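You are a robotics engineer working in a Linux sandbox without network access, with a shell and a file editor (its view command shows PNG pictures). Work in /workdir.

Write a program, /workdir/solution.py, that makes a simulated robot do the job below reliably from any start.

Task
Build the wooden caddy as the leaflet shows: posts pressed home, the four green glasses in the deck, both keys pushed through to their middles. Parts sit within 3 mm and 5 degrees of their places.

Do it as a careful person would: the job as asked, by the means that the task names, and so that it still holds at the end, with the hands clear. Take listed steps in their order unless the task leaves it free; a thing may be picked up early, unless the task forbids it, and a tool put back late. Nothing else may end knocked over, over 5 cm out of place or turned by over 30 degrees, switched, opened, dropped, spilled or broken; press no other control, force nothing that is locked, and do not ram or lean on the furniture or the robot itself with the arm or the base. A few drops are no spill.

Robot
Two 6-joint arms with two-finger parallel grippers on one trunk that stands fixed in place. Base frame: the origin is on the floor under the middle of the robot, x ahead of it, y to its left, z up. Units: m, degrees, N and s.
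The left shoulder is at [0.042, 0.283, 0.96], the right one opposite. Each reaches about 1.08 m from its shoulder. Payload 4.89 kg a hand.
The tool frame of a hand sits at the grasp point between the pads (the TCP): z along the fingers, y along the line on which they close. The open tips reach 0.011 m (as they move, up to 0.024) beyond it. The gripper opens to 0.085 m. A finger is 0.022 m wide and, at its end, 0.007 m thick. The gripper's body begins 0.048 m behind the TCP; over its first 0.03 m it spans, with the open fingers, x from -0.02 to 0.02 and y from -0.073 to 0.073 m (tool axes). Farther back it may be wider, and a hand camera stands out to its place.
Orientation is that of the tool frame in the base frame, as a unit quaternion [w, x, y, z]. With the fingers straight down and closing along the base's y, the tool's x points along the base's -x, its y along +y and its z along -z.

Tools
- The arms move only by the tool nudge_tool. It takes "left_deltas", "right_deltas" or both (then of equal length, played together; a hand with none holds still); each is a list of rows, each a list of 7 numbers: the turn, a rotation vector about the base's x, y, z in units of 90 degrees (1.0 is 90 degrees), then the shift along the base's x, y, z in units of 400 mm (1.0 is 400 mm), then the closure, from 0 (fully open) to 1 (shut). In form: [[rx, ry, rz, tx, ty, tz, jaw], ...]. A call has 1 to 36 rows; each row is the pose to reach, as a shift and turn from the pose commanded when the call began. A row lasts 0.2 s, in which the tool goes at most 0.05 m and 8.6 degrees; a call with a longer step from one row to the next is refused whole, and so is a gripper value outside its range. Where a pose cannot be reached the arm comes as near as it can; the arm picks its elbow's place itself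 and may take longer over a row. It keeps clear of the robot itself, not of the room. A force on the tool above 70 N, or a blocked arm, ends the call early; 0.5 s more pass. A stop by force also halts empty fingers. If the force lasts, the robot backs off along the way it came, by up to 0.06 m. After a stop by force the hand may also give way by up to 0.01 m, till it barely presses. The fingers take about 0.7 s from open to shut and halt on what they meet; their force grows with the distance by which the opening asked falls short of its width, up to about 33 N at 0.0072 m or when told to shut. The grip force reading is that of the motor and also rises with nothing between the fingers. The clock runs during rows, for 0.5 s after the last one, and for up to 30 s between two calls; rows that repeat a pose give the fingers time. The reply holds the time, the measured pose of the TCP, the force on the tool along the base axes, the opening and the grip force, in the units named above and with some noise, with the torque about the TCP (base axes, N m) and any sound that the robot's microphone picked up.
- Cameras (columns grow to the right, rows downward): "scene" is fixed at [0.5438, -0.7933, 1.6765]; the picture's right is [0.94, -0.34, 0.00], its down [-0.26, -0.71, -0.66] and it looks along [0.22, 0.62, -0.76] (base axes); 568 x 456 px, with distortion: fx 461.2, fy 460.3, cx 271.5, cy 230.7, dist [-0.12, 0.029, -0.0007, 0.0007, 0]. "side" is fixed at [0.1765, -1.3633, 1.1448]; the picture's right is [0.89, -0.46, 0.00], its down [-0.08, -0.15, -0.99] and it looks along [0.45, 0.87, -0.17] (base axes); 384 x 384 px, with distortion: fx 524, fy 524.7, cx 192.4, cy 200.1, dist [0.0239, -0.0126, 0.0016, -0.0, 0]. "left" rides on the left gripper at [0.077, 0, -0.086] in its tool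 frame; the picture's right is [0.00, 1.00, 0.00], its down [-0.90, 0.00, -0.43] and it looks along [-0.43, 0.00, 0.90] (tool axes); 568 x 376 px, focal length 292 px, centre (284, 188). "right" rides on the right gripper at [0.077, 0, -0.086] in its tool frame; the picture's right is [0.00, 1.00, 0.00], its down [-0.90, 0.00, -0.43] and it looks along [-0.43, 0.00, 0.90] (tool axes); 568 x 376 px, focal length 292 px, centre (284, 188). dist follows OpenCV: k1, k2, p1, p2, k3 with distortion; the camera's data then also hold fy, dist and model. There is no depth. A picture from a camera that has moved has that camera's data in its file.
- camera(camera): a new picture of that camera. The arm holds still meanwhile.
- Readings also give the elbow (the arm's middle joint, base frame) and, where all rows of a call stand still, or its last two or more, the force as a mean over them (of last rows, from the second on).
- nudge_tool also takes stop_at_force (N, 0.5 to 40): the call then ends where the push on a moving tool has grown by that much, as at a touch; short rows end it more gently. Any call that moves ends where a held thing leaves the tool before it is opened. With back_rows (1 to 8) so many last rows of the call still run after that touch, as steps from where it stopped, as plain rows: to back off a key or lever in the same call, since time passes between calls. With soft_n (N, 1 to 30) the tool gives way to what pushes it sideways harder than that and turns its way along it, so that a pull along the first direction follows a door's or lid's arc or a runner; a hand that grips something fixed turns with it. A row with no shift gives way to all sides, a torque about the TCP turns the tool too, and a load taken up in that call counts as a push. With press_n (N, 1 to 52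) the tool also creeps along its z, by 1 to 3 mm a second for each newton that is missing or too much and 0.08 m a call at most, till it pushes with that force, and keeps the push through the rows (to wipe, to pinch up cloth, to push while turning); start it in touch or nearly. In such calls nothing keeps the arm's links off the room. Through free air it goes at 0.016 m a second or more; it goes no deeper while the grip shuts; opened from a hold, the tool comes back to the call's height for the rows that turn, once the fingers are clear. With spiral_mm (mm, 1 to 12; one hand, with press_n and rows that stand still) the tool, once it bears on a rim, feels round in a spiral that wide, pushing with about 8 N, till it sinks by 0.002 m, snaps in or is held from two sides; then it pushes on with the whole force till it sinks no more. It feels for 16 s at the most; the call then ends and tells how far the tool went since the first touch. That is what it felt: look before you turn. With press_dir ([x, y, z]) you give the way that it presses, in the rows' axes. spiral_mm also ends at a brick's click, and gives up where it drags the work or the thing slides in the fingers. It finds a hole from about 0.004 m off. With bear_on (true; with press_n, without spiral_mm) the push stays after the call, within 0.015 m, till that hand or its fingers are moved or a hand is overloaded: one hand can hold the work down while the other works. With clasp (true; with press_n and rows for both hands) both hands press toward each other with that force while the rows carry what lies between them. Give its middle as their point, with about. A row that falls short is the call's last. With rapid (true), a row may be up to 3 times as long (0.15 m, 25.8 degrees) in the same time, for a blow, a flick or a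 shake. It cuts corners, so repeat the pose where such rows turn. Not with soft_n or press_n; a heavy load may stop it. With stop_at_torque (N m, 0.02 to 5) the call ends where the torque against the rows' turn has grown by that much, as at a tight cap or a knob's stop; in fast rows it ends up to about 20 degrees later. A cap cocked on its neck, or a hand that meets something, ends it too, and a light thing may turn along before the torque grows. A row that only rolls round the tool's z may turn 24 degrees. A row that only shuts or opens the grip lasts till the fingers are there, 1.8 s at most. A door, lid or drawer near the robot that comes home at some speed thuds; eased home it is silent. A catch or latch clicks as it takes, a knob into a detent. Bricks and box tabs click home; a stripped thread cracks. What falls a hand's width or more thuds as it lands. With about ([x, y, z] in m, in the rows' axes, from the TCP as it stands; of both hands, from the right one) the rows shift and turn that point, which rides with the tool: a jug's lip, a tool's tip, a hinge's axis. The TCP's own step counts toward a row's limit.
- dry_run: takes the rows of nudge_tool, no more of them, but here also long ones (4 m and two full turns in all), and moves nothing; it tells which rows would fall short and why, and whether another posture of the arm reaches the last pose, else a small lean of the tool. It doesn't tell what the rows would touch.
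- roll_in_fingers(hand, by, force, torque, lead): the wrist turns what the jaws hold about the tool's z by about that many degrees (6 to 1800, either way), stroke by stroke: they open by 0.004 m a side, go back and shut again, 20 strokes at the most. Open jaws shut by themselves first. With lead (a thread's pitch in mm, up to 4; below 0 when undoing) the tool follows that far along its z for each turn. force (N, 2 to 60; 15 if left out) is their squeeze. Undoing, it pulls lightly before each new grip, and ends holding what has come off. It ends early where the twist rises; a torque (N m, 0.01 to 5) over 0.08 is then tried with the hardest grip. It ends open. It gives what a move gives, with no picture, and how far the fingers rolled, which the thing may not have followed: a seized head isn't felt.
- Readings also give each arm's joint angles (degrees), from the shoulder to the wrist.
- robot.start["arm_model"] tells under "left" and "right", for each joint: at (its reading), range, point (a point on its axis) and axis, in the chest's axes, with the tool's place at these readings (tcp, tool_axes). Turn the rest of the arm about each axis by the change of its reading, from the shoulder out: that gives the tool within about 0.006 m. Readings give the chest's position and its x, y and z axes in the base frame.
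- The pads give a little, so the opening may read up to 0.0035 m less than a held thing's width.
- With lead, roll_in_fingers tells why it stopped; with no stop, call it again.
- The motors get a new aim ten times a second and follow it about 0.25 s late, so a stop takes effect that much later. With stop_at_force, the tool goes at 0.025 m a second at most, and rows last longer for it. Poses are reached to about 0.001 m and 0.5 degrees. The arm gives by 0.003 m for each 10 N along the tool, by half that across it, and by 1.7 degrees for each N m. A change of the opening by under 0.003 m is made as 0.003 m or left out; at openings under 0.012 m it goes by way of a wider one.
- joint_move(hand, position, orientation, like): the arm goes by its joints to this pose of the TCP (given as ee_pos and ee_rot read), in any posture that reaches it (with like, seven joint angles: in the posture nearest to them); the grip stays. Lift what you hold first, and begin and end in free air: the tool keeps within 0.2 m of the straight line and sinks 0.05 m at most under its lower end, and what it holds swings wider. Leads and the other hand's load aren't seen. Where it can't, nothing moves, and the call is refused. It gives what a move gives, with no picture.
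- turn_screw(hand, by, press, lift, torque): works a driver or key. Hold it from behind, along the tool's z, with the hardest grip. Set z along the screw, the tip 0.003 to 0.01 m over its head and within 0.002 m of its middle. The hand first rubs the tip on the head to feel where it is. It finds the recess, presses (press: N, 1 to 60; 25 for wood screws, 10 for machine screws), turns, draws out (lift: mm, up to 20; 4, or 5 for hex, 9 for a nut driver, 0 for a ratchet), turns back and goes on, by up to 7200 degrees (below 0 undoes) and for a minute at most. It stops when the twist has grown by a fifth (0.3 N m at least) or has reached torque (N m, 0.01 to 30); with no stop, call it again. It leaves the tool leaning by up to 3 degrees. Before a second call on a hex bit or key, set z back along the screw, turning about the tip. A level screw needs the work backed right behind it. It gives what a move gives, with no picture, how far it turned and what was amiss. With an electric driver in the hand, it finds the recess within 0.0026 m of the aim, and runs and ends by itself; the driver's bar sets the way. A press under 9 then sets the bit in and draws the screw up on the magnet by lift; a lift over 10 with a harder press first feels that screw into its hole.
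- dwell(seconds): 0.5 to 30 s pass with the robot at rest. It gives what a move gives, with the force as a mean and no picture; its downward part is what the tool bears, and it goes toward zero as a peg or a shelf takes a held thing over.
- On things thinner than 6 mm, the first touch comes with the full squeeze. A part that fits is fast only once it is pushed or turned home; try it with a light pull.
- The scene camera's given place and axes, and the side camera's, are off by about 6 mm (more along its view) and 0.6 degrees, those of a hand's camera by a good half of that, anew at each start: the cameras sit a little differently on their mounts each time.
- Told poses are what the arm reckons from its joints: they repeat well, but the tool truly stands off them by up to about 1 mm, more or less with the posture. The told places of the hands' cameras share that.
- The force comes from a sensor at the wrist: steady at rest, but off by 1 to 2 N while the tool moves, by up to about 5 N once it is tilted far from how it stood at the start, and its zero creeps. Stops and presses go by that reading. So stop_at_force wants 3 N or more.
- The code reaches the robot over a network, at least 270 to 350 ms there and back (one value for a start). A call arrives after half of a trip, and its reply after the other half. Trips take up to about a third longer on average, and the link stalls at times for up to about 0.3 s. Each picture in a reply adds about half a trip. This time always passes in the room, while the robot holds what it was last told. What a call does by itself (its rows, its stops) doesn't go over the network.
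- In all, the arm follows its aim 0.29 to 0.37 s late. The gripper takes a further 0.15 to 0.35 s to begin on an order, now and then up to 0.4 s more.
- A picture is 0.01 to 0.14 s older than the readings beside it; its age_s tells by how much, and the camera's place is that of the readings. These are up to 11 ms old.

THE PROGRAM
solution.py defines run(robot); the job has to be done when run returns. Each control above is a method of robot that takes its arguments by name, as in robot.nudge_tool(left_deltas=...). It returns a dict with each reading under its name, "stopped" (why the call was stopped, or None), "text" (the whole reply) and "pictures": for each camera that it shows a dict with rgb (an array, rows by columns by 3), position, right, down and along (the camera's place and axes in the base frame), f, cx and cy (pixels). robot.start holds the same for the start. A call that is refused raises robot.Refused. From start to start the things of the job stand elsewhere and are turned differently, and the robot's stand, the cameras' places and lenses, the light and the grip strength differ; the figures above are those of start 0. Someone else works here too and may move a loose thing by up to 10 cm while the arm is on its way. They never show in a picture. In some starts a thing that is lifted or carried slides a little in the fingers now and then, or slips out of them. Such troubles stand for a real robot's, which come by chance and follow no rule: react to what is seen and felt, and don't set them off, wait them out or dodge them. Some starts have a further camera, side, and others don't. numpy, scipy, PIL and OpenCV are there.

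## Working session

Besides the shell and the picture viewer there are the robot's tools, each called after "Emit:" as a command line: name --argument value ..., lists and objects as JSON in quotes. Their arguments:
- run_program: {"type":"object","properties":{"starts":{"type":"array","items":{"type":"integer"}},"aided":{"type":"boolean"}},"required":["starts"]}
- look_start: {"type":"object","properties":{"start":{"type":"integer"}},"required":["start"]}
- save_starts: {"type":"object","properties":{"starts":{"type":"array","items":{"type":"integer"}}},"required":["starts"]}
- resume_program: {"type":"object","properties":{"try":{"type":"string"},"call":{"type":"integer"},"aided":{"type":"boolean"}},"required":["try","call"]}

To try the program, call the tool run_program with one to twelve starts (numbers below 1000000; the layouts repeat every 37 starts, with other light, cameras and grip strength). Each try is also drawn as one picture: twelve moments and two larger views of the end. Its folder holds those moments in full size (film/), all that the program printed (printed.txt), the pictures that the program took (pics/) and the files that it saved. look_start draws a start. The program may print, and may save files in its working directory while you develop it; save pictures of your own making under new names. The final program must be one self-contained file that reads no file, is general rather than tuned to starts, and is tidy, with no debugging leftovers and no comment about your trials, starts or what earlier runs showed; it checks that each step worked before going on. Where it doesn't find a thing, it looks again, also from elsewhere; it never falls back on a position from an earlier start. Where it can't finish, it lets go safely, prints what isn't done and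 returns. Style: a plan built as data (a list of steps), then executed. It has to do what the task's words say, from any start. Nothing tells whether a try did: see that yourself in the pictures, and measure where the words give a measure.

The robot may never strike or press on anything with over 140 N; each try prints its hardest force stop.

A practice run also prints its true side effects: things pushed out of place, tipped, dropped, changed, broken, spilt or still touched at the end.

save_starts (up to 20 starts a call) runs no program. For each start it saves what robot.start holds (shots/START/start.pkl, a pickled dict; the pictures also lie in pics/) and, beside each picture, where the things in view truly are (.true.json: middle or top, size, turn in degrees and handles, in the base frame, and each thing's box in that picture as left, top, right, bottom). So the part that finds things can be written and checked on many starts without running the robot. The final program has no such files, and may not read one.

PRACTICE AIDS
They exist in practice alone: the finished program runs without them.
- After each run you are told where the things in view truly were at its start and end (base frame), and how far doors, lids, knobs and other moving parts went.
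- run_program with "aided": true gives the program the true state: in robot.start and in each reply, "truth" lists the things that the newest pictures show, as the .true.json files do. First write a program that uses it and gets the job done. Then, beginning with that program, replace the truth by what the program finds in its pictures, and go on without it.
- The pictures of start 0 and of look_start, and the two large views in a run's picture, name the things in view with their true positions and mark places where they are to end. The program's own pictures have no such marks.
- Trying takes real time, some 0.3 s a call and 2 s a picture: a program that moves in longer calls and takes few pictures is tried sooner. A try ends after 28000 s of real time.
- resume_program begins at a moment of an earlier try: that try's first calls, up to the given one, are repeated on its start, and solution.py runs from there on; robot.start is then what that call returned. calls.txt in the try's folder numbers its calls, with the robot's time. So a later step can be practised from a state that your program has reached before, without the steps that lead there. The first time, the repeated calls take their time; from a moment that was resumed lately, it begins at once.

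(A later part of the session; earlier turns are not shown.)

```bash
cd /workdir && cat src/p5_caddy.py src/p6_job.py
```

```text
# ------------------------------------------------------------------ the caddy and its places

@dataclass
class Kind:
    """How parts of one shape are gripped and put in. Lengths in mm, angles in degrees."""
    shape: object
    holds: tuple  # where along it the fingers may close, the best first
    depths: tuple  # how far the finger tips may reach past its axis, the best first
    tilts: tuple  # least, best and most lean of the hand toward the part's +x end
    rolls: int  # how many turns about its length leave it the same
    reversible: bool  # whether its two ends are alike
    way: np.ndarray  # the direction in which it goes in, in the axes of the caddy's base
    travel: float  # from its first touch to its seat
    leeway: float  # how far short of its seat it may seem to be in the end
    focus: float  # where the other hand looks meanwhile: so far before the seat
    sight: tuple  # and from where: distance, azimuth and dip

    @cached_property
    def symmetries(self):
        turns = turn(X, np.arange(self.rolls) * 360 / self.rolls)
        return np.concatenate([turns, turn(Z, 180) @ turns]) if self.reversible else turns


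POSTS = Kind(POST, holds=(10, 20, 0, 30, -15), depths=(6, 3, 0, -2), tilts=(10, 35, 65), rolls=2, reversible=False,
             way=-Z, travel=13, leeway=3, focus=-65, sight=(200, 35, 40))
DECKS = Kind(DECK, holds=(0, 12, -12, 25, -25, 45, -45), depths=(11, 8, 5, 2), tilts=(-30, 0, 30), rolls=2,
             reversible=True, way=-Z, travel=133, leeway=2.5, focus=110, sight=(250, 35, 40))
GLASSES = Kind(GLASS, holds=(18, 10, 0, -10, -17), depths=(9, 5, 2), tilts=(0, 90, 180), rolls=24, reversible=False,
               way=-Z, travel=34, leeway=3, focus=20, sight=(200, 35, 40))
HANDLES = Kind(HANDLE, holds=(0, 15, -15, 30, -30, 50, -50), depths=(12, 9, 6, 3), tilts=(-40, 0, 40), rolls=2,
               reversible=True, way=-Z, travel=37, leeway=2.5, focus=20, sight=(250, 35, 40))
KEYS = Kind(KEY, holds=(-26, -24, -28), depths=(5, 3, 1, -1, -3), tilts=(-60, -30, 0), rolls=4, reversible=True,
            way=-Y, travel=40, leeway=2, focus=20, sight=(160, 85, 25))


@dataclass(eq=False)
class Place:
    """Where a part belongs: along the caddy's base and above its middle (mm), and how it is turned."""
    kind: Kind
    along: float
    height: float
    attitude: np.ndarray

    @property
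    def seats(self):
        """All the equally good poses of the part, in the axes of the base."""
        return shift(np.array([self.along, 0, self.height]) * MM) @ self.attitude @ self.kind.symmetries


class Caddy:
    """The base and the parts fitted to it so far."""

    def __init__(self):
        self.base, self.fitted = Part(BASE), {}

    def settle(self):
        """Lets the base's x point to the left, and the fitted parts follow the base."""
        self.base.shape, self.base.pose = BASE, leftward(self.base.pose)
        for part in self.fitted.values():
            part.pose = self.base.pose @ part.seat

    def add(self, place, part, seat):
        part.seat, self.fitted[place] = seat, part
        self.settle()

    def remove(self, place):
        self.fitted.pop(place).seat = None

    def lose(self):
        """From now on, the base is sought together with the wood that stands on it."""
        wood = [(part.shape, part.seat) for part in self.fitted.values() if part.shape.colour == "wood"]
        self.base.shape = assembly("caddy", [(BASE, np.eye(4)), *wood])
        for part in self.base, *self.fitted.values():
            part.lose()

    def body(self, scale=1, rock=0.05, but=None):
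        """The base with its posts, free to slide a little and to rock by so many degrees."""
        posts = [part for part in self.fitted.values() if part.shape is POST and part is not but]
        return Body([self.base, *posts],
                    freedom((rock, 0.05, 0.4 * scale), (1.2 * scale, 1.2 * scale, 0.4 + rock / 2), self.base.pose))

    def way(self, place):
        return rotate(self.base.pose, place.kind.way)

    def before(self, place, distance):
        """The shift from the seat back along the way in."""
        return shift(-distance * self.way(place))

    def shortfall(self, place, part):
        """How far the part still has to go along the way in."""
        return (apply(self.base.pose, place.seats[0, :3, 3]) - part.middle) @ self.way(place)

    def engages(self, place, part):
        """Whether the part is somewhere on its way in."""
        short = self.shortfall(place, part)
        there = self.before(place, short) @ self.base.pose @ place.seats[0]
        return (abs(short) < (place.kind.travel + 2) * MM and norm(there[:3, 3] - part.middle) < 6 * MM
                and abs(there[:3, 0] @ part.pose[:3, 0]) > 0.95)

    def retreat(self, place):
        """From the seat to where the part is held to be measured."""
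        return -(place.kind.travel * MM + HOVER) * self.way(place)


# ------------------------------------------------------------------ choosing grips

APPROACH = shift(-0.06 * Z)  # from a grip back along the fingers
LIFT = shift(0.04 * Z)
HOVER = 0.025  # how far from its first touch a part is held to be measured
LET_GO = 7 * MM  # how much wider the fingers open to let go
OPENINGS = (24, 3), (14, 3), (7, 2), (2, 0.5), (-2, 0)  # mm: wider than the part by, and spare beyond that


def grasps(kind, pose):
    """Tool poses (in the part's axes) that grip a part lying in that pose, and how poor each is."""
    least, best, most = kind.tilts
    hold, depth, tilt, side = grid(kind.holds, kind.depths, np.arange(least, most + 1, 5), (0, 180)).T
    poses = (shift(np.outer(hold * MM, X)) @ turn(Y, tilt) @ DOWN @ turn(Z, side)
             @ shift(np.outer(depth * MM - tip_reach(kind.shape.width), Z)))
    costs = np.abs(hold - kind.holds[0]) / 40 + (kind.depths[0] - depth) / 8 + ((tilt - best) / 35) ** 2
    if kind is POSTS:
        costs += side / 90  # the camera should face the tenon
    poses, costs = (kind.symmetries[:, None] @ poses).reshape(-1, 4, 4), np.tile(costs, len(kind.symmetries))
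    slant = np.abs(poses[:, :3, 1] @ pose[2, :3])
    usable = (slant < slant.min() + 0.1) & (poses[:, :3, 2] @ pose[2, :3] < -0.3)
    return poses[usable], costs[usable]


def strain(arm, poses):
    """A cost that grows toward the limits of the arm's reach."""
    slack = arm.slack(poses)
    return np.where((slack > 1) & (poses[..., 2, 2] < -0.15), np.exp(-np.maximum(slack, 0) / 8), np.inf)


def passage(tools, retreat):
    """For tool poses at a target: poses on the way there from its retreat, and on the way off."""
    return np.stack([*(shift(share * retreat) @ tools for share in np.linspace(0, 1, 4)),
                     tools @ shift(-0.025 * Z), tools @ APPROACH], -3)


def can_follow(arm, paths, part, margin=1.5 * MM):
    return arm.clearance(paths, part.shape.width + LET_GO, [part], 0.01).min(-1) > margin


def openings(arm, part, tools):
    """For each tool pose, the first of OPENINGS with which it can close in on the part; else -1."""
    choices = np.full(len(tools), -1)
    for index, (wider, spare) in enumerate(np.array(OPENINGS) * MM):
        todo = choices < 0
        if todo.any():
            way_in = tools[todo, None] @ shift(np.outer([0, -0.012, -0.03, -0.06], Z))
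            free = np.minimum(arm.clearance(way_in, part.shape.width + wider + spare, enough=0.01).min(-1),
                              arm.clearance(tools[todo], part.shape.width + min(wider, 0), [part], 0.01))
            choices[todo] = np.where(free > min(spare, 1.2 * MM), index, -1)
    return choices


@dataclass
class Grip:
    cost: float
    arm: Arm
    part: Part
    grasp: np.ndarray  # the tool's pose in the part's axes
    opening: float
    target: np.ndarray  # where the part can be brought with it


def better_grip(best, arm, part, kind, targets, retreat):
    """The best grip so far, or a better one with which this arm can bring this part to a target."""
    local, costs = grasps(kind, part.pose)
    picks = part.pose @ local
    costs = costs + strain(arm, picks) + strain(arm, picks @ APPROACH) + strain(arm, LIFT @ picks)
    for tried in arm.tried:
        costs += np.exp(-norm(step_between(tried, picks) / np.repeat([0.4, 0.02], 3)))
    local, picks, costs = (values[np.isfinite(costs)] for values in (local, picks, costs))
    paths = passage(targets @ local[:, None], retreat)
    rolls = arm.solve(picks)[0][:, None, 5], arm.solve(paths[:, :, 0])[0][..., 5]
    costs = (costs[:, None] + strain(arm, paths[:, :, [0, 3, 5]]).sum(-1) + norm(arm.foot - part.middle)
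             + (np.abs(rolls[0]) / 2 + np.abs(rolls[0] - rolls[1])) / 300)
    order = np.argsort(costs, None)[:np.isfinite(costs).sum()]
    choices = {}
    for first in range(0, len(order), 40):
        rows, columns = np.unravel_index(order[first:first + 40], costs.shape)
        if best and best.cost < costs[rows[0], columns[0]] + 0.05:
            break
        new = list(set(rows) - set(choices))
        choices.update(zip(new, openings(arm, part, picks[new])))
        rows, columns = np.compress([choices[row] >= 0 for row in rows], [rows, columns], 1)
        for row, column in np.compress(can_follow(arm, paths[rows, columns], part), [rows, columns], 1).T:
            cost, opening = costs[row, column] + 0.3 * choices[row], part.shape.width + OPENINGS[choices[row]][0] * MM
            if not best or cost < best.cost:
                best = Grip(cost, arm, part, local[row], opening, targets[column])
    return best


def best_grip(arms, parts, kind, targets, retreat):
    best = None
    for arm, part in sorted(itertools.product(arms, parts), key=lambda pair: norm(pair[0].foot - pair[1].middle)):
        best = better_grip(best, arm, part, kind, targets, retreat)
    note("grip", best and best.cost)
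    return best


def free_spots(room, part):
    """Poses in which the part could rest on the board with room around it, the best first."""
    along, across, yaw = grid(np.arange(-0.28, 0.29, 0.04), np.arange(-0.08, 0.13, 0.04), (0, 90, 180, 270)).T
    spots = shift(np.column_stack([along, across, np.full(len(yaw), 4.5 * MM)])) @ turn(Z, yaw)
    poses = (room.board.pose @ spots @ part.shape.stances[0][0])[::4 if part.shape is GLASS else 1]
    skins = apply(poses, part.shape.skin)
    space = np.min([other.distance(skins).min(-1) for other in room.known(but=[part, room.board])], 0)
    order = np.argsort(0.1 * norm(poses[:, :3, 3] - part.middle) - np.minimum(space, 0.07))
    return [pose for pose in poses[order[space[order] > 0.02]] if rests(Part(part.shape, pose), room, MM)]


def resting_place(arm, kind, source):
    """A pose in which the arm can put its load down: where it came from, or on a free spot."""
    poses = np.array([source, *free_spots(arm.room, arm.load)[:12]])[:, None] @ kind.symmetries
    paths = passage(poses @ inverse(arm.grip), LIFT[:3, 3])
    free = arm.clearance(paths, kind.shape.width + LET_GO, enough=MM).min(-1)
    costs = strain(arm, paths).mean(-1) - np.maximum(free / MM, -8) + paths[..., 0, 2, 2]
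    costs[1:] += 2
    return poses.reshape(-1, 4, 4)[costs.argmin()]


def best_seat(arm, caddy, place):
    """The seat, out of the equal ones, that suits the arm's present grip best."""
    tools = caddy.base.pose @ place.seats @ inverse(arm.grip)
    if caddy.engages(place, arm.load):
        return place.seats[norm(step_between(arm.pose, tools)).argmin()]
    paths = passage(tools, caddy.retreat(place))
    costs = strain(arm, paths).sum(-1) / 2 + np.abs(arm.solve(tools)[0][:, 5] - arm.solve(arm.aim)[0][5]) / 300
    costs += ramp(arm.clearance(paths[:, -1], FULL_GAP), 0.02, -0.01)  # room to open the fingers afterwards
    costs[~can_follow(arm, paths, arm.load, MM)] = np.inf
    if np.isinf(costs.min()):
        raise Trouble(f"the {arm.load.shape.name} cannot be fitted with this grip")
    return place.seats[costs.argmin()]


# ------------------------------------------------------------------ the work

class Job:
    """The actions that the plan's steps name. Each may be repeated after a Trouble."""

    def __init__(self, robot):
        self.room, self.caddy = Room(), Caddy()
        self.room.parts = [self.caddy.base, *(Part(place.kind.shape) for place in PLACES)]
        self.arms = left, right = Arm(robot, "left", self.room), Arm(robot, "right", self.room)
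        left.other, right.other = right, left
        self.scout = Scout(self.room, self.caddy, self.arms)
        self.snapped = set()  # the places whose posts were heard to snap home
        self.source = None  # the kind of part that was last lifted off the table, and its pose there

    # --- picking up and putting down

    def find(self, place):
        """Makes sure that the base, and a part for the place, are known."""
        def lacking():
            shapes = [BASE] if place in self.caddy.fitted else [BASE, place.kind.shape]
            return [shape.name for shape in shapes if not self.room.loose(shape)]

        if self.room.wary or lacking():
            self.scout.search()
        strays = [part for part in self.room.missing(place.kind.shape) if part.last_seen is not None]
        if strays and self.room.loose(BASE) and place not in self.caddy.fitted:  # it may have got into its place
            self.caddy.add(place, strays[0], place.seats[0])
            with contextlib.suppress(Trouble):
                self.confirm(place)
        if lacking():
            raise Trouble(f"the {lacking()[0]} is not to be found")

    def doubt_all(self):
        """Has the caddy and all loose parts looked for anew."""
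        if self.room.loose(BASE):
            self.caddy.lose()
        for part in self.room.known(but=[self.room.board]):
            part.lose()

    def grip_for(self, place, parts):
        return best_grip(self.arms, parts, place.kind, self.caddy.base.pose @ place.seats, self.caddy.retreat(place))

    def fetch(self, place):
        """Takes hold of a part for the place, if need be of one stuck on its way in. Returns the arm."""
        parts = self.room.loose(place.kind.shape)
        stuck = [part for part in parts if self.caddy.engages(place, part)]
        grip = self.grip_for(place, stuck or parts) or self.move_clear(place, parts)
        self.take(grip)
        if not stuck:
            self.lift(grip.arm, place.kind)
        return grip.arm

    def lift(self, arm, kind):
        self.source = kind, arm.load.pose
        arm.line(LIFT @ arm.aim, 0.008)

    def move_clear(self, place, parts):
        """Moves one of the parts to a spot where it can be gripped for its place. Returns that grip."""
        for part in parts:
            for spot in [] if self.caddy.engages(place, part) else free_spots(self.room, part)[:8]:
                grip = best_grip(self.arms, [part], place.kind, spot @ place.kind.symmetries, LIFT[:3, 3])
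                if grip:
                    pose, part.pose = part.pose, grip.target
                    onward, part.pose = self.grip_for(place, [part]), pose
                    if onward:
                        self.take(grip)
                        self.lift(grip.arm, place.kind)
                        self.put_down(grip.arm, grip.target)
                        return onward
        self.doubt_all()
        raise Trouble(f"no hand can get a grip on the {place.kind.shape.name}")

    def take(self, grip):
        """Looks at the part from close by and shuts the fingers on it."""
        arm, part, grasp, gap = grip.arm, grip.part, grip.grasp, grip.opening
        arm.tried.append(part.pose @ grasp)
        arm.other.park()
        arm.open(FULL_GAP if arm.has_room(part.pose @ grasp @ APPROACH, FULL_GAP) else gap)
        arm.go(part.pose @ grasp @ APPROACH)
        picture = arm.look()
        before = part.pose
        fit(part, [picture], freedom((0.3, 0.3, 0.05 / part.shape.half[0]), (1.5, 1.5, 0.4)))
        note("pick", arm.side, part.shape.name, likeness(part, [picture]), step_between(before, part.pose), part.pose @ grasp, gap)
        if likeness(part, [picture]) < (POSSIBLE if part.shape in (GLASS, KEY) else SURE):
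            part.lose()
            raise Trouble(f"the {part.shape.name} is not where it was")
        goal = part.pose @ grasp
        arm.set_gap(gap)
        arm.line(goal @ shift(-0.045 * Z), 0.008)
        blocked = arm.line(goal, 0.004, rest=1, stop_at_force=8)["stopped"]
        if not blocked:
            arm.set_gap(0)
        note("gap", arm.gap, blocked)
        if blocked or not arm.holds(part.shape):
            arm.set_gap(gap)
            arm.line(goal @ APPROACH, 0.008)
            part.lose()
            raise Trouble(f"the fingers did not get round the {part.shape.name}")
        arm.load, arm.grip = part, inverse(grasp)

    def put_down(self, arm, pose):
        part, goal = arm.load, pose @ inverse(arm.grip)
        arm.other.park()
        arm.go(LIFT @ goal)
        arm.line(shift(-3 * MM * Z) @ goal, 0.003, rest=1, stop_at_force=6)
        part.pose = pose
        self.release(arm)

    @staticmethod
    def release(arm):
        arm.load = None
        arm.set_gap(min(arm.gap + LET_GO, FULL_GAP))
        arm.line(arm.aim @ APPROACH, 0.008)
        if arm.has_room(arm.aim, FULL_GAP):
            arm.open()

    # --- measuring

    def watch(self, arm, place):
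        """A picture of the place from the arm's own side."""
        distance, azimuth, dip = place.kind.sight
        focus = self.caddy.before(place, place.kind.focus * MM) @ self.caddy.base.pose @ place.seats[0]
        arm.open()
        return arm.view(focus[:3, 3], distance * MM, heading(-arm.sign * azimuth, -dip))

    def measure(self, arm, pictures):
        """Finds how the load lies in the fingers and where the caddy stands, as this arm reckons."""
        part, base, tool = arm.load, self.caddy.base, pictures[0].tool
        stand, results, before = base.pose, [], arm.grip
        wobble = 2 if part.shape is GLASS else 0.4
        for scale in 0.4, 1, 3:
            part.pose, base.pose = tool @ arm.grip, stand
            self.caddy.settle()
            slip = freedom((wobble, 3 * scale, wobble), (2.5 * scale, 0.5, 2.5 * scale), tool)
            bodies = [Body([part], slip, apply(tool, 0.012 * Z)), self.caddy.body(max(scale, 1))]
            for body in bodies:
                climb(body, pictures, [reach for reach in (12, 4, 2, 1, 0) if reach <= 4 * scale])
            adjust(bodies, pictures)
            values = np.array([likeness(thing, pictures, stands_out=False) for thing in (part, base)])
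            results.append((values.sum() - 0.01 * scale, values, part.pose, base.pose))
        _, values, part.pose, base.pose = max(results, key=lambda result: result[0])
        note("measure", [r[1] for r in results], step_between(before, inverse(pictures[0].tool) @ part.pose), step_between(stand, base.pose))
        self.caddy.settle()
        if values[1] < LIKELY:
            self.caddy.lose()
            raise Trouble("the caddy is not where it was")
        if values[0] < POSSIBLE:
            raise Trouble(f"the {part.shape.name} lies askew in the fingers")
        arm.grip = inverse(pictures[0].tool) @ part.pose

    def gauge(self, place, part, guesses, pictures):
        """Fits the part together with the caddy, which may be rocked. Leaves the part as it would
        lie in the caddy at rest, and returns its likeness."""
        base, stand = self.caddy.base, self.caddy.base.pose
        around = self.caddy.body(rock=1.5, but=part)
        climb(around, pictures)
        self.caddy.settle()
        results = []
        for guess in guesses:
            part.pose = guess
            body = Body([part], freedom(1.5, 1 + 2.5 * np.abs(place.kind.way), stand))
            climb(body, pictures)
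            adjust([body, around], pictures)
            value = likeness(part, pictures, stands_out=False) - 0.05 * bool(results)
            results.append((value, inverse(base.pose) @ part.pose))
        note("gauge", [r[0] for r in results], "caddy", step_between(stand, base.pose))
        value, relative = max(results, key=lambda result: result[0])
        slide = step_between(stand, base.pose) * [0, 0, 1, 1, 1, 0]
        base.pose = nudged(stand, slide) if norm(slide * np.repeat([BASE.half[0], 1], 3)) > 2 * MM else stand
        self.caddy.settle()
        part.pose = base.pose @ relative
        return value

    def confirm(self, place, glance=False):
        """Checks by sight that the fitted part sits in its place; else it counts as loose again.
        With glance, the hands first look from where they are."""
        part, kind = self.caddy.fitted[place], place.kind
        guesses = [self.caddy.before(place, distance * MM) @ part.pose for distance in np.linspace(0, kind.travel, 5)]
        for stay in (True, False) if glance else (False,):
            pictures = [arm.look() if stay else self.watch(arm, place) for arm in self.arms]
            seen = self.gauge(place, part, guesses, pictures) > LIKELY
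            error = step_between(self.caddy.base.pose @ part.seat, part.pose)
            note("confirm", error)
            true = norm(error[3:]) < 3 * MM and np.degrees(norm(error[:3])) < 4
            if seen and true and abs(self.caddy.shortfall(place, part)) < kind.leeway * MM:
                self.caddy.settle()
                return
        self.caddy.remove(place)
        if not seen:
            part.lose()
            if likeness(self.caddy.base, pictures) < SURE:
                self.caddy.lose()
        raise Trouble(f"the {part.shape.name} does not sit in its place")

    # --- fitting

    def listen(self, place, reply):
        if "snap" in reply["text"]:
            self.snapped.add(place)

    def lower(self, arm, place, feel):
        """Lets the load down until it bears on something. With feel, it gropes for the hole there."""
        def descend():
            beyond = self.caddy.before(place, -self.caddy.shortfall(place, arm.load) - 3 * MM)
            self.listen(place, arm.line(beyond @ arm.aim, 0.003, rest=1, stop_at_force=8))
            note("slid", self.caddy.shortfall(place, arm.load) / MM, arm.force)
            return self.caddy.shortfall(place, arm.load) < 3.5 * MM

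        if descend():
            return True
        if feel:
            self.listen(place, arm.play([arm.aim] * 3, press_n=9, spiral_mm=3, press_dir=[0, 0, -1]))
        return feel and descend()

    def thread(self, arm, place):
        """Wiggles the key into its hole and on to its middle. The caddy gives way before a force
        can be felt, so each stage is checked by sight."""
        key = arm.load
        for remaining, speed, wiggle in ((place.kind.travel - 7) * MM, 0.3 * MM, MM), (0, MM, 0.5 * MM):
            distance = self.caddy.shortfall(place, key) - remaining
            if remaining and distance < 0:
                continue
            arm.line(self.caddy.before(place, -distance) @ arm.aim, speed, wiggle=wiggle, stop_at_force=12)
            held = key.pose
            self.gauge(place, key, [held], [arm.look(), arm.other.look()])
            short, key.pose = self.caddy.shortfall(place, key), held
            note("thread", short / MM, self.caddy.shortfall(place, key) / MM, arm.force)
            if short > remaining + 3 * MM:
                return False
        return True

    def insert(self, arm, place, seat):
        """Lines the load up with its seat by sight and slides it in."""
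        def tool(distance):
            return self.caddy.before(place, distance) @ self.caddy.base.pose @ seat @ inverse(arm.grip)

        part, mouth, is_key = arm.load, place.kind.travel * MM, place.kind is KEYS
        begun = self.caddy.engages(place, part)
        if not begun:
            arm.go(tool(mouth + HOVER))
        with arm.backing_out(self.caddy.way(place), tool(mouth + HOVER)):
            with arm.reserving(passage(tool(0), self.caddy.retreat(place))):
                beside = self.watch(arm.other, place)
            if not (begun and is_key):
                self.measure(arm, [arm.look(), beside])
            elif self.thread(arm, place):
                return
            for turn_number in range(4):
                if not can_follow(arm, passage(tool(0), self.caddy.retreat(place)), part, -MM):
                    note("cannot follow")
                    break
                distance = (mouth if is_key else min(self.caddy.shortfall(place, part), mouth)) + 6 * MM
                arm.line(tool(distance + 6 * MM), 0.004)
                arm.line(tool(distance), 0.003)
                self.measure(arm, [arm.look(), arm.other.look()])
                arm.line(tool(distance - 4 * MM), 0.002)
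                note("entry", step_between(arm.pose, tool(distance - 4 * MM)))
                if self.thread(arm, place) if is_key else self.lower(arm, place, turn_number > 0):
                    return
            raise Trouble(f"the {part.shape.name} does not go in")

    # --- actions

    def survey(self, _):
        self.scout.survey()

    def fit(self, place):
        """Sees to it that a part sits in the place."""
        self.find(place)
        empty = place not in self.caddy.fitted
        if empty:
            self.snapped.discard(place)
            arm = self.fetch(place)
            part, seat = arm.load, best_seat(arm, self.caddy, place)
            try:
                self.insert(arm, place, seat)
            except Slip as slip:
                if norm((part.last_seen - apply(self.caddy.base.pose, seat[:3, 3]))[:2]) > 0.025:
                    raise
                print(f"{slip} at its place")
            self.release(arm)
            self.caddy.add(place, part, seat)
        self.confirm(place, glance=empty)

    def press(self, place):
        """Presses the post down with shut finger tips, harder until it is heard to snap home."""
        self.find(place)
        if place not in self.caddy.fitted:
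            self.fit(place)
        if place in self.snapped:
            return
        top = apply(self.caddy.fitted[place].pose, POST.half * X)
        leans = cone(-Z, (0.1, 0.2, 0.3))
        poses = pointing(leans, top + 0.015 * Z) @ shift(-tip_reach(0) * Z)
        for arm in sorted(self.arms, key=lambda arm: norm(arm.foot - top)):
            arm.other.park()
            arm.set_gap(0)
            costs = 5 * norm(leans + Z)[:, None] + strain(arm, poses) + 0.2 * norm(poses[..., :3, 1] - arm.aim[:3, 1])
            if arm.take_best(poses, costs, 0.008):
                break
        else:
            raise Trouble("no hand can get above the post")
        self.listen(place, arm.line(shift(-0.02 * Z) @ arm.aim, 0.002, rest=1, stop_at_force=4))
        touches = apply(arm.pose, tip_reach(0) * Z)[2] > top[2] - 3.5 * MM
        note("touch", (apply(arm.pose, tip_reach(0) * Z) - top) / MM, arm.force)
        for force in 25, 40, 52:
            if touches and place not in self.snapped:
                self.listen(place, arm.play([arm.aim] * 8, press_n=force, press_dir=[0, 0, -1]))
                note("press", force, arm.force)
        arm.line(LIFT @ arm.aim, 0.008)
        if place not in self.snapped:
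            self.fit(place)
            if not touches:
                raise Trouble("the post was not under the fingers")

    def clear(self, _):
        for arm in self.arms:
            arm.park()

    def carry_out(self, step):
        """Tries the step until it has worked; False if it cannot be done."""
        for arm in self.arms:
            arm.tried = []
        for _ in range(ATTEMPTS):
            checkpoint(self, step.name)
            try:
                for arm in self.arms:
                    if arm.load:
                        self.scout.search()
                        self.put_down(arm, resting_place(arm, *self.source))
                step.action(self, step.place)
                return True
            except Trouble as trouble:
                print(f"{step.name}: {trouble}")
                self.room.wary = True
                if isinstance(trouble, Bump):
                    self.doubt_all()
        return False


# ------------------------------------------------------------------ the plan

@dataclass
class Step:
    name: str
    action: object
    place: Place = None


ATTEMPTS = 8
RIGHT_POST, LEFT_POST = (Place(POSTS, along, 83.5, UPRIGHT) for along in POST_PLACES)
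RIGHT_KEY, LEFT_KEY = (Place(KEYS, along, 150.6, turn(Z, -90)) for along in POST_PLACES)
HOLES = [Place(GLASSES, along, 42.5, UPRIGHT) for along in GLASS_PLACES[::-1]]
DECK_PLACE, HANDLE_PLACE = Place(DECKS, 0, 40.5, np.eye(4)), Place(HANDLES, 0, 138.5, np.eye(4))
PLACES = [RIGHT_POST, LEFT_POST, DECK_PLACE, *HOLES, HANDLE_PLACE, LEFT_KEY, RIGHT_KEY]

PLAN = [
    Step("find the parts", Job.survey),
    Step("stand the right post in the base", Job.fit, RIGHT_POST),
    Step("press the right post home", Job.press, RIGHT_POST),
    Step("stand the left post in the base", Job.fit, LEFT_POST),
    Step("press the left post home", Job.press, LEFT_POST),
    Step("lower the deck over the posts", Job.fit, DECK_PLACE),
    *[Step(f"put glass {number} in the deck", Job.fit, hole) for number, hole in enumerate(HOLES, 1)],
    Step("lay the handle on the posts", Job.fit, HANDLE_PLACE),
    Step("push the left key through", Job.fit, LEFT_KEY),
    Step("push the right key through", Job.fit, RIGHT_KEY),
    Step("check the left key again", Job.fit, LEFT_KEY),
    Step("take the hands away", Job.clear),
]


def run(robot):
    job = Job(robot)
    for index, step in enumerate(PLAN):
        if not job.carry_out(step):
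            job.carry_out(PLAN[-1])
            print("Not done:", "; ".join(left.name for left in PLAN[index:]))
            return
    print("The caddy is built.")
```

```bash
cd /workdir && sed -n 38,118p src/p2_arm.py
```

```text
            return (points[..., 2] - radii - self.table - 0.2).min(-1)
        unseen = [0.19 if part.seat is not None else 0.07 for part in self.parts if part.pose is None]
        if unseen and self.wary:
            free = np.minimum(free, points[..., 2] - radii - self.table - max(unseen))
        for part in self.known(ignore):
            extent = np.abs(part.pose[:3, :3]) @ part.shape.half + enough
            near = points[..., 2] - radii < part.middle[2] + extent[2]
            near[near] = (np.abs(points[near] - part.middle) < extent + radii[near, None]).all(-1)
            if near.any():
                free[near] = np.minimum(free[near], part.distance(points[near]) - radii[near])
        local = apply(inverse(self.board.pose), points)
        near = local[..., 1] - radii - enough < -BOARD.half[1]
        for pose, solid in self.BEHIND:
            free[near] = np.minimum(free[near], box_distance(solid, apply(inverse(pose), local[near])) - radii[near])
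        return free.min(-1)


# ------------------------------------------------------------------ the arms

FULL_GAP = 0.085
DOWN = frame(np.diag([-1.0, 1.0, -1.0]))
HAND_BALLS = np.array([[0, 0, -98, 39], [0, 0, -125, 41], [0, 0, -155, 43], [0, 0, -190, 45], [0, 0, -230, 50],
                       [0, 0, -255, 50], [82, 0, -97, 31], [55, 0, -128, 22]]) * MM


def tip_reach(gap):
    """How far the finger tips stand beyond the TCP: they swing on links as they close."""
    link = 0.057
    return 0.024 - link + np.sqrt(link ** 2 - (gap / 2 - 0.0062) ** 2)


def finger_solids(gap):
    inner, tip = gap / 2 / MM, tip_reach(gap) / MM
    pieces = [(11, inner, inner + 7.5, tip - 20, tip), (11, inner, inner + 11, tip - 38, tip - 20),
              (14, inner + 1, inner + 20, tip - 50, tip - 37), (20, inner, inner + 31, -80, tip - 44)]
    return [box((-half, half), (side * near, side * far), (back, front))
            for half, near, far, back, front in pieces for side in (1, -1)] + [box((-20, 20), (-30, 30), (-80, -48))]


def finger_balls(gap):
    pieces = [(4, 10, 14), (6, -10, 16), (14, -38, 26), (14, -65, 28)]
    return np.array([[0, side * (gap / 2 / MM + out), z, radius] for out, z, radius in pieces for side in (1, -1)]) * MM


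def pointing(directions, point):
    """Frames at the point with their z along each direction, in 16 rolls about it."""
    axes = np.cross(-Z, directions)
    leans = frame(matrix(unit(axes) * np.arctan2(norm(axes), -directions[:, 2])[:, None]), point)
    return leans[:, None] @ turn(Z, np.arange(-180, 180, 22.5)) @ DOWN


def eased(count):
    share = np.arange(1, count + 1) / count
    return share * share * (3 - 2 * share)


class Arm:
    """One arm: its kinematics, the pose last commanded, its readings and what it carries."""

    def __init__(self, robot, side, room):
        self.robot, self.side, self.room = robot, side, room
        self.sign = 1 if side == "left" else -1
        self.other = self.reserved = None
        self.load = self.grip = None  # the part held, and its pose in the tool's axes
        self.tried = []  # tool poses of the grips tried in this step
        self.guard = {}  # the stop with which it travels once it has bumped into something
        model = robot.start["arm_model"][side]
        joints, across = np.array(model["point"]), np.array(model["axis"][1])
        self.foot = joints[0] + robot.start["chest position"]
        self.upper, self.fore = norm(np.cross(joints[[3, 4]] - joints[[1, 3]], across))
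        self.wrist, self.hand = np.abs(np.array(model["axis"][5:]) @ (model["tcp"] - joints[5]))
        self.offset = (joints[6] - joints[0]) @ across
        self.read(robot.start)
        self.aim, self.opening = self.pose, FULL_GAP
        self.rest = shift([0.37, self.sign * 0.49, 1.1]) @ DOWN
        shot = robot.start["pictures"][side]
        camera = frame(np.transpose([shot["right"], shot["down"], shot["along"]]), shot["position"])
        self.mount = self.told_mount = inverse(self.pose) @ camera
        self.grey = np.zeros(2)

    def read(self, reply):
```

```bash
cd /workdir && cat src/p3_vision.py
```

```text
# ------------------------------------------------------------------ pictures

TONES = np.array([[0.33, 0.33, 0.33], [0.9, 0, -0.9], [0.7, -1.4, 0.7]], np.float32)
DIRECTIONS = 8
# Ellipses (middle, half axes) of redness and yellowness in percent, counted from the board's grey.
COLOURS = {"grey": [((0, 0), (4, 4))],
           "wood": [((31, 20), (9, 13)), ((16, 6), (9, 5))],  # plain and with a sheen
           "pale": [((9, 17), (4, 6)), ((14, 22), (3, 4))],  # lit, and in the shade of wood
           "green": [((-4, 3.5), (4, 2.2)), ((12, 11), (8, 8))]}  # before the board and before wood


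def ramp(values, low, high):
    return np.clip((values - low) / (high - low), 0, 1)


def saturate(contrast):
    return contrast ** 3 / (contrast ** 3 + 0.55 ** 3)


def direction_bin(vectors):
    return np.round(azimuth_of(vectors) * DIRECTIONS / 180).astype(int) % DIRECTIONS


def sample(image, pixels):
    return cv2.remap(image, pixels.astype(np.float32), None, cv2.INTER_CUBIC, borderMode=cv2.BORDER_REPLICATE)


class Picture:
    """A hand camera's picture with its edges, its colours and what stood in its way."""

    def __init__(self, arm, shot):
        self.arm, self.rgb = arm, shot["rgb"]
        self.tool = self.told_tool = arm.pose
        self.focal, self.centre = shot["f"], np.array([shot["cx"], shot["cy"]]) - 0.5
        self.size = np.array(self.rgb.shape[1::-1])
        self.fingers = [(self.tool, finger_solids(arm.gap)), (arm.other.pose, finger_solids(arm.other.gap))]
        self.other_arm = arm.other.balls(arm.other.pose)
        self.spread_edges = {}

    @property
    def camera(self):
        return self.tool @ self.arm.mount

    @cached_property
    def gradients(self):
        """Slopes of brightness and of two hues along columns and rows, scaled to the noise."""
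        tones = cv2.GaussianBlur(self.rgb.astype(np.float32) @ TONES.T, (0, 0), 0.7)
        level = 8 * np.sqrt(cv2.GaussianBlur(tones[..., 0], (0, 0), 8) + 15)[..., None]
        return [cv2.Sobel(tones, cv2.CV_32F, *order) / level for order in ((1, 0), (0, 1))]

    @cached_property
    def hues(self):
        """Redness and yellowness, which shadows leave nearly unchanged."""
        rgb = cv2.GaussianBlur(self.rgb.astype(np.float32), (0, 0), 0.8)
        return 100 * (rgb[..., :2] - rgb[..., 1:]) / (rgb[..., :2] + rgb[..., 1:] + 12)

    @cached_property
    def open_view(self):
        """Mask of the pixels that show no part of the robot."""
        pixels = grid(*[np.arange(1.5, size, 4) for size in self.size])
        rays = np.column_stack([(pixels - self.centre) / self.focal, np.ones(len(pixels))])
        free = self.sees(apply(self.camera, rays)).reshape(-1, len(np.unique(pixels[:, 1])))
        return cv2.resize(free.T.astype(np.uint8), self.size, interpolation=cv2.INTER_NEAREST) > 0

    def grey(self):
        """The hue that this camera gives to bright colourless things."""
        plain = self.open_view & (norm(self.hues) < 14)
        brightness = self.rgb.mean(-1)
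        return np.median(self.hues[plain & (brightness > 0.7 * np.percentile(brightness[plain], 90))], 0)

    def colour(self, name, cells):
        hues = self.hues[cells] - self.arm.grey
        return np.max([ramp(norm((hues - middle) / half), 1.4, 0.8) for middle, half in COLOURS[name]], 0)

    def edges(self, reach):
        """For each direction and pixel, how clear an edge (0 to 255) runs that way within reach pixels."""
        if reach not in self.spread_edges:
            if reach:
                disc = cv2.getStructuringElement(cv2.MORPH_ELLIPSE, (2 * reach + 1,) * 2)
                maps = [cv2.GaussianBlur(cv2.dilate(plane, disc), (0, 0), 0.7 * reach) for plane in self.edges(0)]
            else:
                across, down = self.gradients
                doubled = ((down - 1j * across) ** 2).sum(-1)
                contrast = np.sqrt(np.abs(doubled)) + 1e-6
                crest = 255 * saturate(contrast) * (contrast / cv2.dilate(contrast, None)) ** 2
                maps = [crest * np.maximum(np.cos(np.angle(doubled) - 2 * np.pi * k / DIRECTIONS), 0) ** 2
                        for k in range(DIRECTIONS)]
            self.spread_edges[reach] = np.array(maps, np.uint8)
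        return self.spread_edges[reach]

    def without(self, parts):
        """A copy in which the edges of these parts are wiped out, lest they be taken for another's."""
        points, tangents, _ = np.concatenate([self.outline(part) for part in parts], 1)
        bins = direction_bin(self.trace(points, tangents)[1])
        ends = [self.project(points + way * MM * tangents) for way in (-3, 3)]
        strokes, planes = np.stack(ends, 1).round().astype(np.int32), self.edges(0).copy()
        for k, plane in enumerate(planes):
            cv2.polylines(plane, list(strokes[(bins - k + 1) % DIRECTIONS < 3]), False, 0, 2)
        wiped = copy.copy(self)
        wiped.spread_edges = {0: planes}
        return wiped

    def project(self, points):
        local = apply(inverse(self.camera), points)
        return self.centre + self.focal * local[..., :2] / np.maximum(local[..., 2:], MM)

    def inside(self, pixels):
        return ((pixels > 3) & (pixels < self.size - 4)).all(-1)

    def cells(self, pixels):
        whole = np.clip(pixels + 0.5, 0, self.size - 1).astype(int)
        return whole[..., 1], whole[..., 0]

    def sees(self, points, parts=()):
        """Which points lie in the picture, hidden neither by the robot nor by the parts."""
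        eye = self.camera[:3, 3]
        free = self.inside(self.project(points))
        blockers = [(pose, solids, 1.5 * MM) for pose, solids in self.fingers]
        for pose, solids, spare in blockers + [(part.pose, part.shape.solids, -0.4 * MM) for part in parts]:
            if len(solids) and free.any():
                back, (middles, halves) = inverse(pose), np.swapaxes(solids, 0, 1)[:, :, None]
                free[free] = ~box_blocks((middles, halves + spare), apply(back, eye), apply(back, points[free])).any(0)
        free[free] = ~balls_block(*self.other_arm, eye, points[free])
        return free

    def bare(self, points, part):
        """Which sight lines pass by this part and by all other parts, down to the board or the table."""
        rays = unit(points - self.camera[:3, 3])
        missed = part.distance(points + np.linspace(-0.05, 0.05, 15)[:, None, None] * rays).min(0) > MM
        return missed & self.sees(points + rays, self.arm.room.known(but=[self.arm.room.board]))

    def outline(self, part):
        """The part's edge points in sight, with their tangents and inward ways (base axes)."""
        points, tangents, inward = part.shape.outline(apply(inverse(part.pose), self.camera[:3, 3]))
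        points = apply(part.pose, points)
        seen = self.sees(points, [part, *self.arm.room.known(but=[part])])
        return points[seen], rotate(part.pose, tangents[seen]), rotate(part.pose, inward[seen])

    def trace(self, points, tangents):
        pixels = self.project(points)
        return pixels, unit(self.project(points + MM * tangents) - pixels)

    def edge_offsets(self, pixels, normals, reach):
        """Distance (pixels) along each normal to the likeliest edge, and how clear that edge is."""
        steps = np.arange(-2 * reach - 0.5, 2 * reach + 0.6, 0.5)
        probes = pixels[:, None] + steps[:, None] * normals[:, None]
        across, down = (sample(gradient, probes) for gradient in self.gradients)
        cosine, sine = normals.T[..., None, None]
        contrast, skew = norm(across * cosine + down * sine), norm(down * cosine - across * sine)
        before, here, after = contrast[:, :-2], contrast[:, 1:-1], contrast[:, 2:]
        clarity = saturate(here) * ((here > before) & (here >= after) & (here > 2 * skew[:, 1:-1]))
        best = np.arange(len(pixels)), (clarity * here ** 0.3 * np.exp(-0.5 * (steps[1:-1] / reach) ** 2)).argmax(1)
        fraction = (after - before)[best] / np.maximum((2 * here - before - after)[best], 1e-6)
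        return steps[1:-1][best[1]] + np.clip(fraction, -1, 1) / 4, clarity[best]


# ------------------------------------------------------------------ fitting shapes to pictures

def freedom(degrees, millimetres, axes=np.eye(4)):
    """Six steps, one a column, by which a pose may typically be off: turns and shifts along the axes."""
    sizes = np.concatenate([np.radians(np.broadcast_to(degrees, 3)), np.broadcast_to(millimetres, 3) * MM])
    return np.kron(np.eye(2), axes[:3, :3]) * sizes


class Body:
    """Parts that are fitted as one, turning about a pivot, and how far they may be off."""

    def __init__(self, parts, spread, pivot=None):
        self.parts, self.spread = parts, spread
        self.pivot = shift(parts[0].middle if pivot is None else pivot)
        self.local = [inverse(self.pivot) @ part.pose for part in parts]
        self.amounts = np.zeros(6)

    def placed(self, amounts):
        return nudged(self.pivot, amounts @ self.spread.T)

    def move(self, amounts):
        self.amounts = amounts
        for part, local in zip(self.parts, self.local):
            part.pose = self.placed(amounts) @ local

    def outline(self, picture):
        return np.concatenate([picture.outline(part) for part in self.parts], 1)


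def climb(body, pictures, reaches=(4, 2, 1, 0), tries=250):
    """Random search, from coarse to fine, for the pose whose edges the pictures show best."""
    random = np.random.default_rng(0)
    covariance = np.eye(6) * 1.5
    for reach in reaches:
        views = []
        for picture in pictures:
            points, tangents, _ = body.outline(picture)
            thinned = slice(None, None, len(points) // 150 + 1)
            bins = direction_bin(picture.trace(points[thinned], tangents[thinned])[1])
            views.append((picture, apply(inverse(body.placed(body.amounts)), points[thinned]), bins))
        count = sum(len(bins) for _, _, bins in views)
        best = middle = body.amounts
        for _ in range(3 if count else 0):
            amounts = np.vstack([best, middle, random.multivariate_normal(middle, covariance, tries)])
            poses = body.placed(amounts)
            scores = sum(picture.edges(reach)[(bins, *picture.cells(picture.project(apply(poses, points))))].sum(1)
                         for picture, points, bins in views) / (255 * count) - 0.002 * norm(amounts) ** 2
            elite = amounts[np.argsort(-scores)[:tries // 10]]
            best, middle, covariance = elite[0], elite.mean(0), 0.3 * covariance + 0.7 * np.cov(elite.T)
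        body.move(best)


def adjust(bodies, pictures, reaches=(2, 1.5, 1, 1), mounts=False):
    """Least squares fit of the bodies' edges. The first picture fixes the frame; the others may be
    a little off, as the arms' readings are. With mounts, the cameras' mounts are fitted too."""
    arms = list(dict.fromkeys(picture.arm for picture in pictures)) if mounts else []
    columns = {thing: slice(6 * i, 6 * i + 6) for i, thing in enumerate([*bodies, *pictures, *arms])}
    sways = [freedom(0.05, 0.5) * (1 if mounts or i else 0.01) for i in range(len(pictures))]
    amounts = np.zeros(6 * len(columns))
    for body in bodies:
        amounts[columns[body]] = body.amounts
    for picture, sway in zip(pictures, sways):
        amounts[columns[picture]] = np.linalg.solve(sway, step_between(picture.told_tool, picture.tool))
    for arm in arms:
        amounts[columns[arm]] = np.linalg.solve(freedom(0.4, 3), step_between(arm.told_mount, arm.mount))
    for reach in reaches:
        information, pull = np.eye(len(amounts)), -amounts
        for (picture, sway), body in itertools.product(zip(pictures, sways), bodies):
            points, tangents, _ = body.outline(picture)
            if not len(points):
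                continue
            pixels, ways = picture.trace(points, tangents)
            normals = ways[:, ::-1] * [1, -1]
            offsets, clarity = picture.edge_offsets(pixels, normals, reach)
            camera = picture.camera
            local = apply(inverse(camera), points)
            slope = np.column_stack([normals, -(normals * local[:, :2]).sum(1) / local[:, 2]])
            slope = rotate(camera, slope) * picture.focal / local[:, 2:]

            def effect(pivot, spread):
                return np.hstack([np.cross(points - pivot[:3, 3], slope), slope]) @ spread

            rows = np.zeros((len(points), len(amounts)))
            rows[:, columns[body]] = effect(body.placed(body.amounts), body.spread)
            rows[:, columns[picture]] = -effect(picture.tool, sway)
            if mounts:
                rows[:, columns[picture.arm]] = -effect(camera, freedom(0.4, 3, picture.tool))
            weighted = rows.T * clarity / (1 + (2 * offsets / reach) ** 2)
            information, pull = information + weighted @ rows, pull + weighted @ offsets
        amounts = amounts + np.linalg.solve(information, pull)
        for body in bodies:
            body.move(amounts[columns[body]])
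        for picture, sway in zip(pictures, sways):
            picture.tool = nudged(picture.told_tool, sway @ amounts[columns[picture]])
        for arm in arms:
            arm.mount = nudged(arm.told_mount, freedom(0.4, 3) @ amounts[columns[arm]])


def likeness(part, pictures, stands_out=True):
    """How well (0 to 1) the pictures bear out the part's lengthwise edges, cross edges and colour,
    and, with stands_out, that its surroundings have another colour."""
    edges, lengthwise, within, around = [], [], [], [0.0]
    for picture in pictures:
        points, tangents, inward = picture.outline(part)
        pixels, ways = picture.trace(points, tangents)
        edges.extend(picture.edges(1)[(direction_bin(ways), *picture.cells(pixels))] / 255)
        lengthwise.extend(np.abs(tangents @ part.pose[:3, 0]) > 0.9)
        beside = points - 4.5 * MM * inward
        for values, probes in (within, points + 3.5 * MM * inward), (around, beside[picture.bare(beside, part)]):
            values.extend(picture.colour(part.shape.colour, picture.cells(picture.project(probes))))
    if len(edges) < 10:
        return 0.0
    groups = [np.compress(np.equal(lengthwise, kind), edges) for kind in set(lengthwise)]
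    shown = np.average([np.log(group.mean() + 0.01) for group in groups], weights=[len(g) ** 0.5 for g in groups])
    return np.exp(shown) * ramp(np.mean(within), -0.2, 0.5) * ramp(stands_out * np.mean(around), 1.3, 0.2)


def fit(part, pictures, spread, reaches=(4, 2, 1, 0)):
    body = Body([part], spread)
    climb(body, pictures, reaches)
    adjust([body], pictures)


def calibrate(parts, pictures):
    """Finds how the cameras sit on the hands, from pictures of the same flat parts from several sides."""
    for picture in pictures:
        kit = Body(parts, freedom(0.3, 4), picture.camera[:3, 3])
        climb(kit, [picture], (6, 3, 1))
        picture.tool = kit.pivot @ inverse(kit.placed(kit.amounts)) @ picture.tool
        kit.move(np.zeros(6))
    bodies = [Body([part], freedom((0.05, 0.05, 2), (5, 5, 1))) for part in parts]
    adjust(bodies, pictures, (4, 3, 3, 2, 1.5, 1, 1), mounts=True)


# ------------------------------------------------------------------ searching

CELL = 3 * MM


def top_view(pictures, colour, corner, counts):
    """Maps of a level plane as the pictures show it: edges for each direction, and last the colour."""
    points = corner + CELL * grid(range(counts[0]), range(counts[1]), [0])
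    sums, weights = np.zeros((DIRECTIONS + 1, len(points)), np.float32), np.full(len(points), 0.2)
    for picture in pictures:
        pixels = picture.project(points)
        seen = np.flatnonzero(picture.inside(pixels) & picture.open_view[picture.cells(pixels)])
        if len(seen):
            cells = picture.cells(pixels[seen])
            edges = picture.edges(int(np.clip(CELL * picture.focal / (picture.camera[2, 3] - corner[2]), 2, 4)))
            along_x, along_y = (picture.project(points[seen] + MM * axis) - pixels[seen] for axis in (X, Y))
            for k, way in enumerate(heading(np.arange(DIRECTIONS) * 180 / DIRECTIONS)):
                sums[k, seen] += edges[(direction_bin(way[0] * along_x + way[1] * along_y), *cells)] / 255
            sums[-1, seen] += picture.colour(colour, cells)
            weights[seen] += 1
    return ((sums + 0.06) / weights).astype(np.float32).reshape(-1, *counts)


def proposals(shape, stance, level, pictures, region):
    """The likeliest poses of a shape in a stance, anywhere in the region (least and most x and y)."""
    points, tangents, inward = shape.outline(apply(inverse(stance), 9 * Z))
    points, tangents, inward = apply(stance, points), rotate(stance, tangents), rotate(stance, inward)
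    chosen = np.flatnonzero((np.abs(points[:, 2] - level) < 2.5 * MM) | (shape is GLASS and stance[2, 0] < 0.5))
    chosen = chosen[np.abs(tangents[chosen, 2]) < 0.7]
    chosen = chosen[np.linspace(0, len(chosen) - 1, 64).astype(int)]
    points, tangents, within = points[chosen], tangents[chosen], (points + 4.5 * MM * inward)[chosen[::3]]
    radius = norm(points[:, :2]).max()
    rim, (rows, columns) = int(radius / CELL) + 3, np.ceil((region[1] - region[0]) / CELL).astype(int)
    maps = top_view(pictures, shape.colour, np.array([*(region[0] - rim * CELL), level]),
                    (rows + 2 * rim, columns + 2 * rim))

    def mean_at(planes, places):
        total = np.zeros((rows, columns), np.float32)
        for plane, (i, j) in zip(planes, rim + np.round(places[:, :2] / CELL).astype(int)):
            total += maps[plane, i:i + rows, j:j + columns]
        return total / len(places)

    is_round = shape is GLASS and stance[2, 0] > 0.5
    yaws = turn(Z, np.linspace(0, 360, 1 if is_round else 4 * int(min(radius / CELL, 36)), endpoint=False))
    best, best_yaw = np.zeros((rows, columns), np.float32), np.zeros((rows, columns), int)
    for index, yaw in enumerate(yaws):
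        score = (mean_at(direction_bin(rotate(yaw, tangents)), rotate(yaw, points))
                 * ramp(mean_at([-1] * len(within), rotate(yaw, within)), -0.3, 0.7))
        best_yaw[score > best] = index
        best = np.maximum(best, score)
    peaks = np.argwhere((best == cv2.dilate(best, np.ones((7, 7)))) & (best > 0.25))
    peaks = peaks[np.argsort(-best[tuple(peaks.T)])[:30]]
    return [shift([*(region[0] + CELL * peak), 0]) @ yaws[best_yaw[tuple(peak)]] @ stance for peak in peaks]


def rests(part, room, leeway):
    """Whether the part would be borne on both sides of its middle without sticking in anything."""
    core = np.outer(np.linspace(-1, 1, 160), part.shape.half * X)
    skin = apply(part.pose, np.vstack([part.shape.skin, part.shape.skin * [1, 0.5, 0.5], core]))
    gaps = np.min([skin[:, 2] - room.table, *(other.distance(skin) for other in room.known(but=[part]))], 0)
    bearings = (skin[gaps < leeway] - part.middle)[:, :2] @ part.pose[:2, 0]
    return abs(gaps.min()) < leeway and bearings.min() < leeway and bearings.max() > -leeway


def share_seen(part, picture):
    facing = part.shape.outline(apply(inverse(part.pose), picture.camera[:3, 3]))[0]
    return len(picture.outline(part)[0]) / len(facing)


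def showing(part, pictures):
    """The nearest few of the pictures that show most of the part."""
    shares = np.array([share_seen(part, picture) for picture in pictures])
    good = [picture for picture, share in zip(pictures, shares) if share > max(0.4, 0.6 * shares.max())]
    return sorted(good, key=lambda picture: norm(picture.camera[:3, 3] - part.middle))[:4]


def end_for_end(pose):
    return nudged(pose, np.array([0, 0, np.pi, 0, 0, 0]))


def settled(part, pictures, lean):
    """The likeness and the pose of a resting part after a fit in which it may lean by some degrees."""
    axes = turn(Z, azimuth_of(part.pose[:3, 0]))
    fit(part, pictures, freedom((lean, lean, 0.16 / part.shape.half[0]), (3, 3, lean), axes))
    return likeness(part, pictures), part.pose


def candidates(shape, room, pictures, region, floor, lean):
    """Fitted poses, with their likeness, of such parts resting at about the height of that floor."""
    found = []
    for stance, level in shape.stances:
        poses = proposals(shape, shift(floor * Z) @ stance, floor + level, pictures, region)
        poses = [pose for pose in poses if rests(Part(shape, pose), room, (3 + 3 * lean) * MM)][:6]
        if shape is GLASS and stance[2, 0] < 0.5:
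            poses += [end_for_end(pose) for pose in poses]
        for pose in poses:
            part = Part(shape, pose)
            views = showing(part, pictures)
            if views:
                found.append(settled(part, views, lean))
    return found
```

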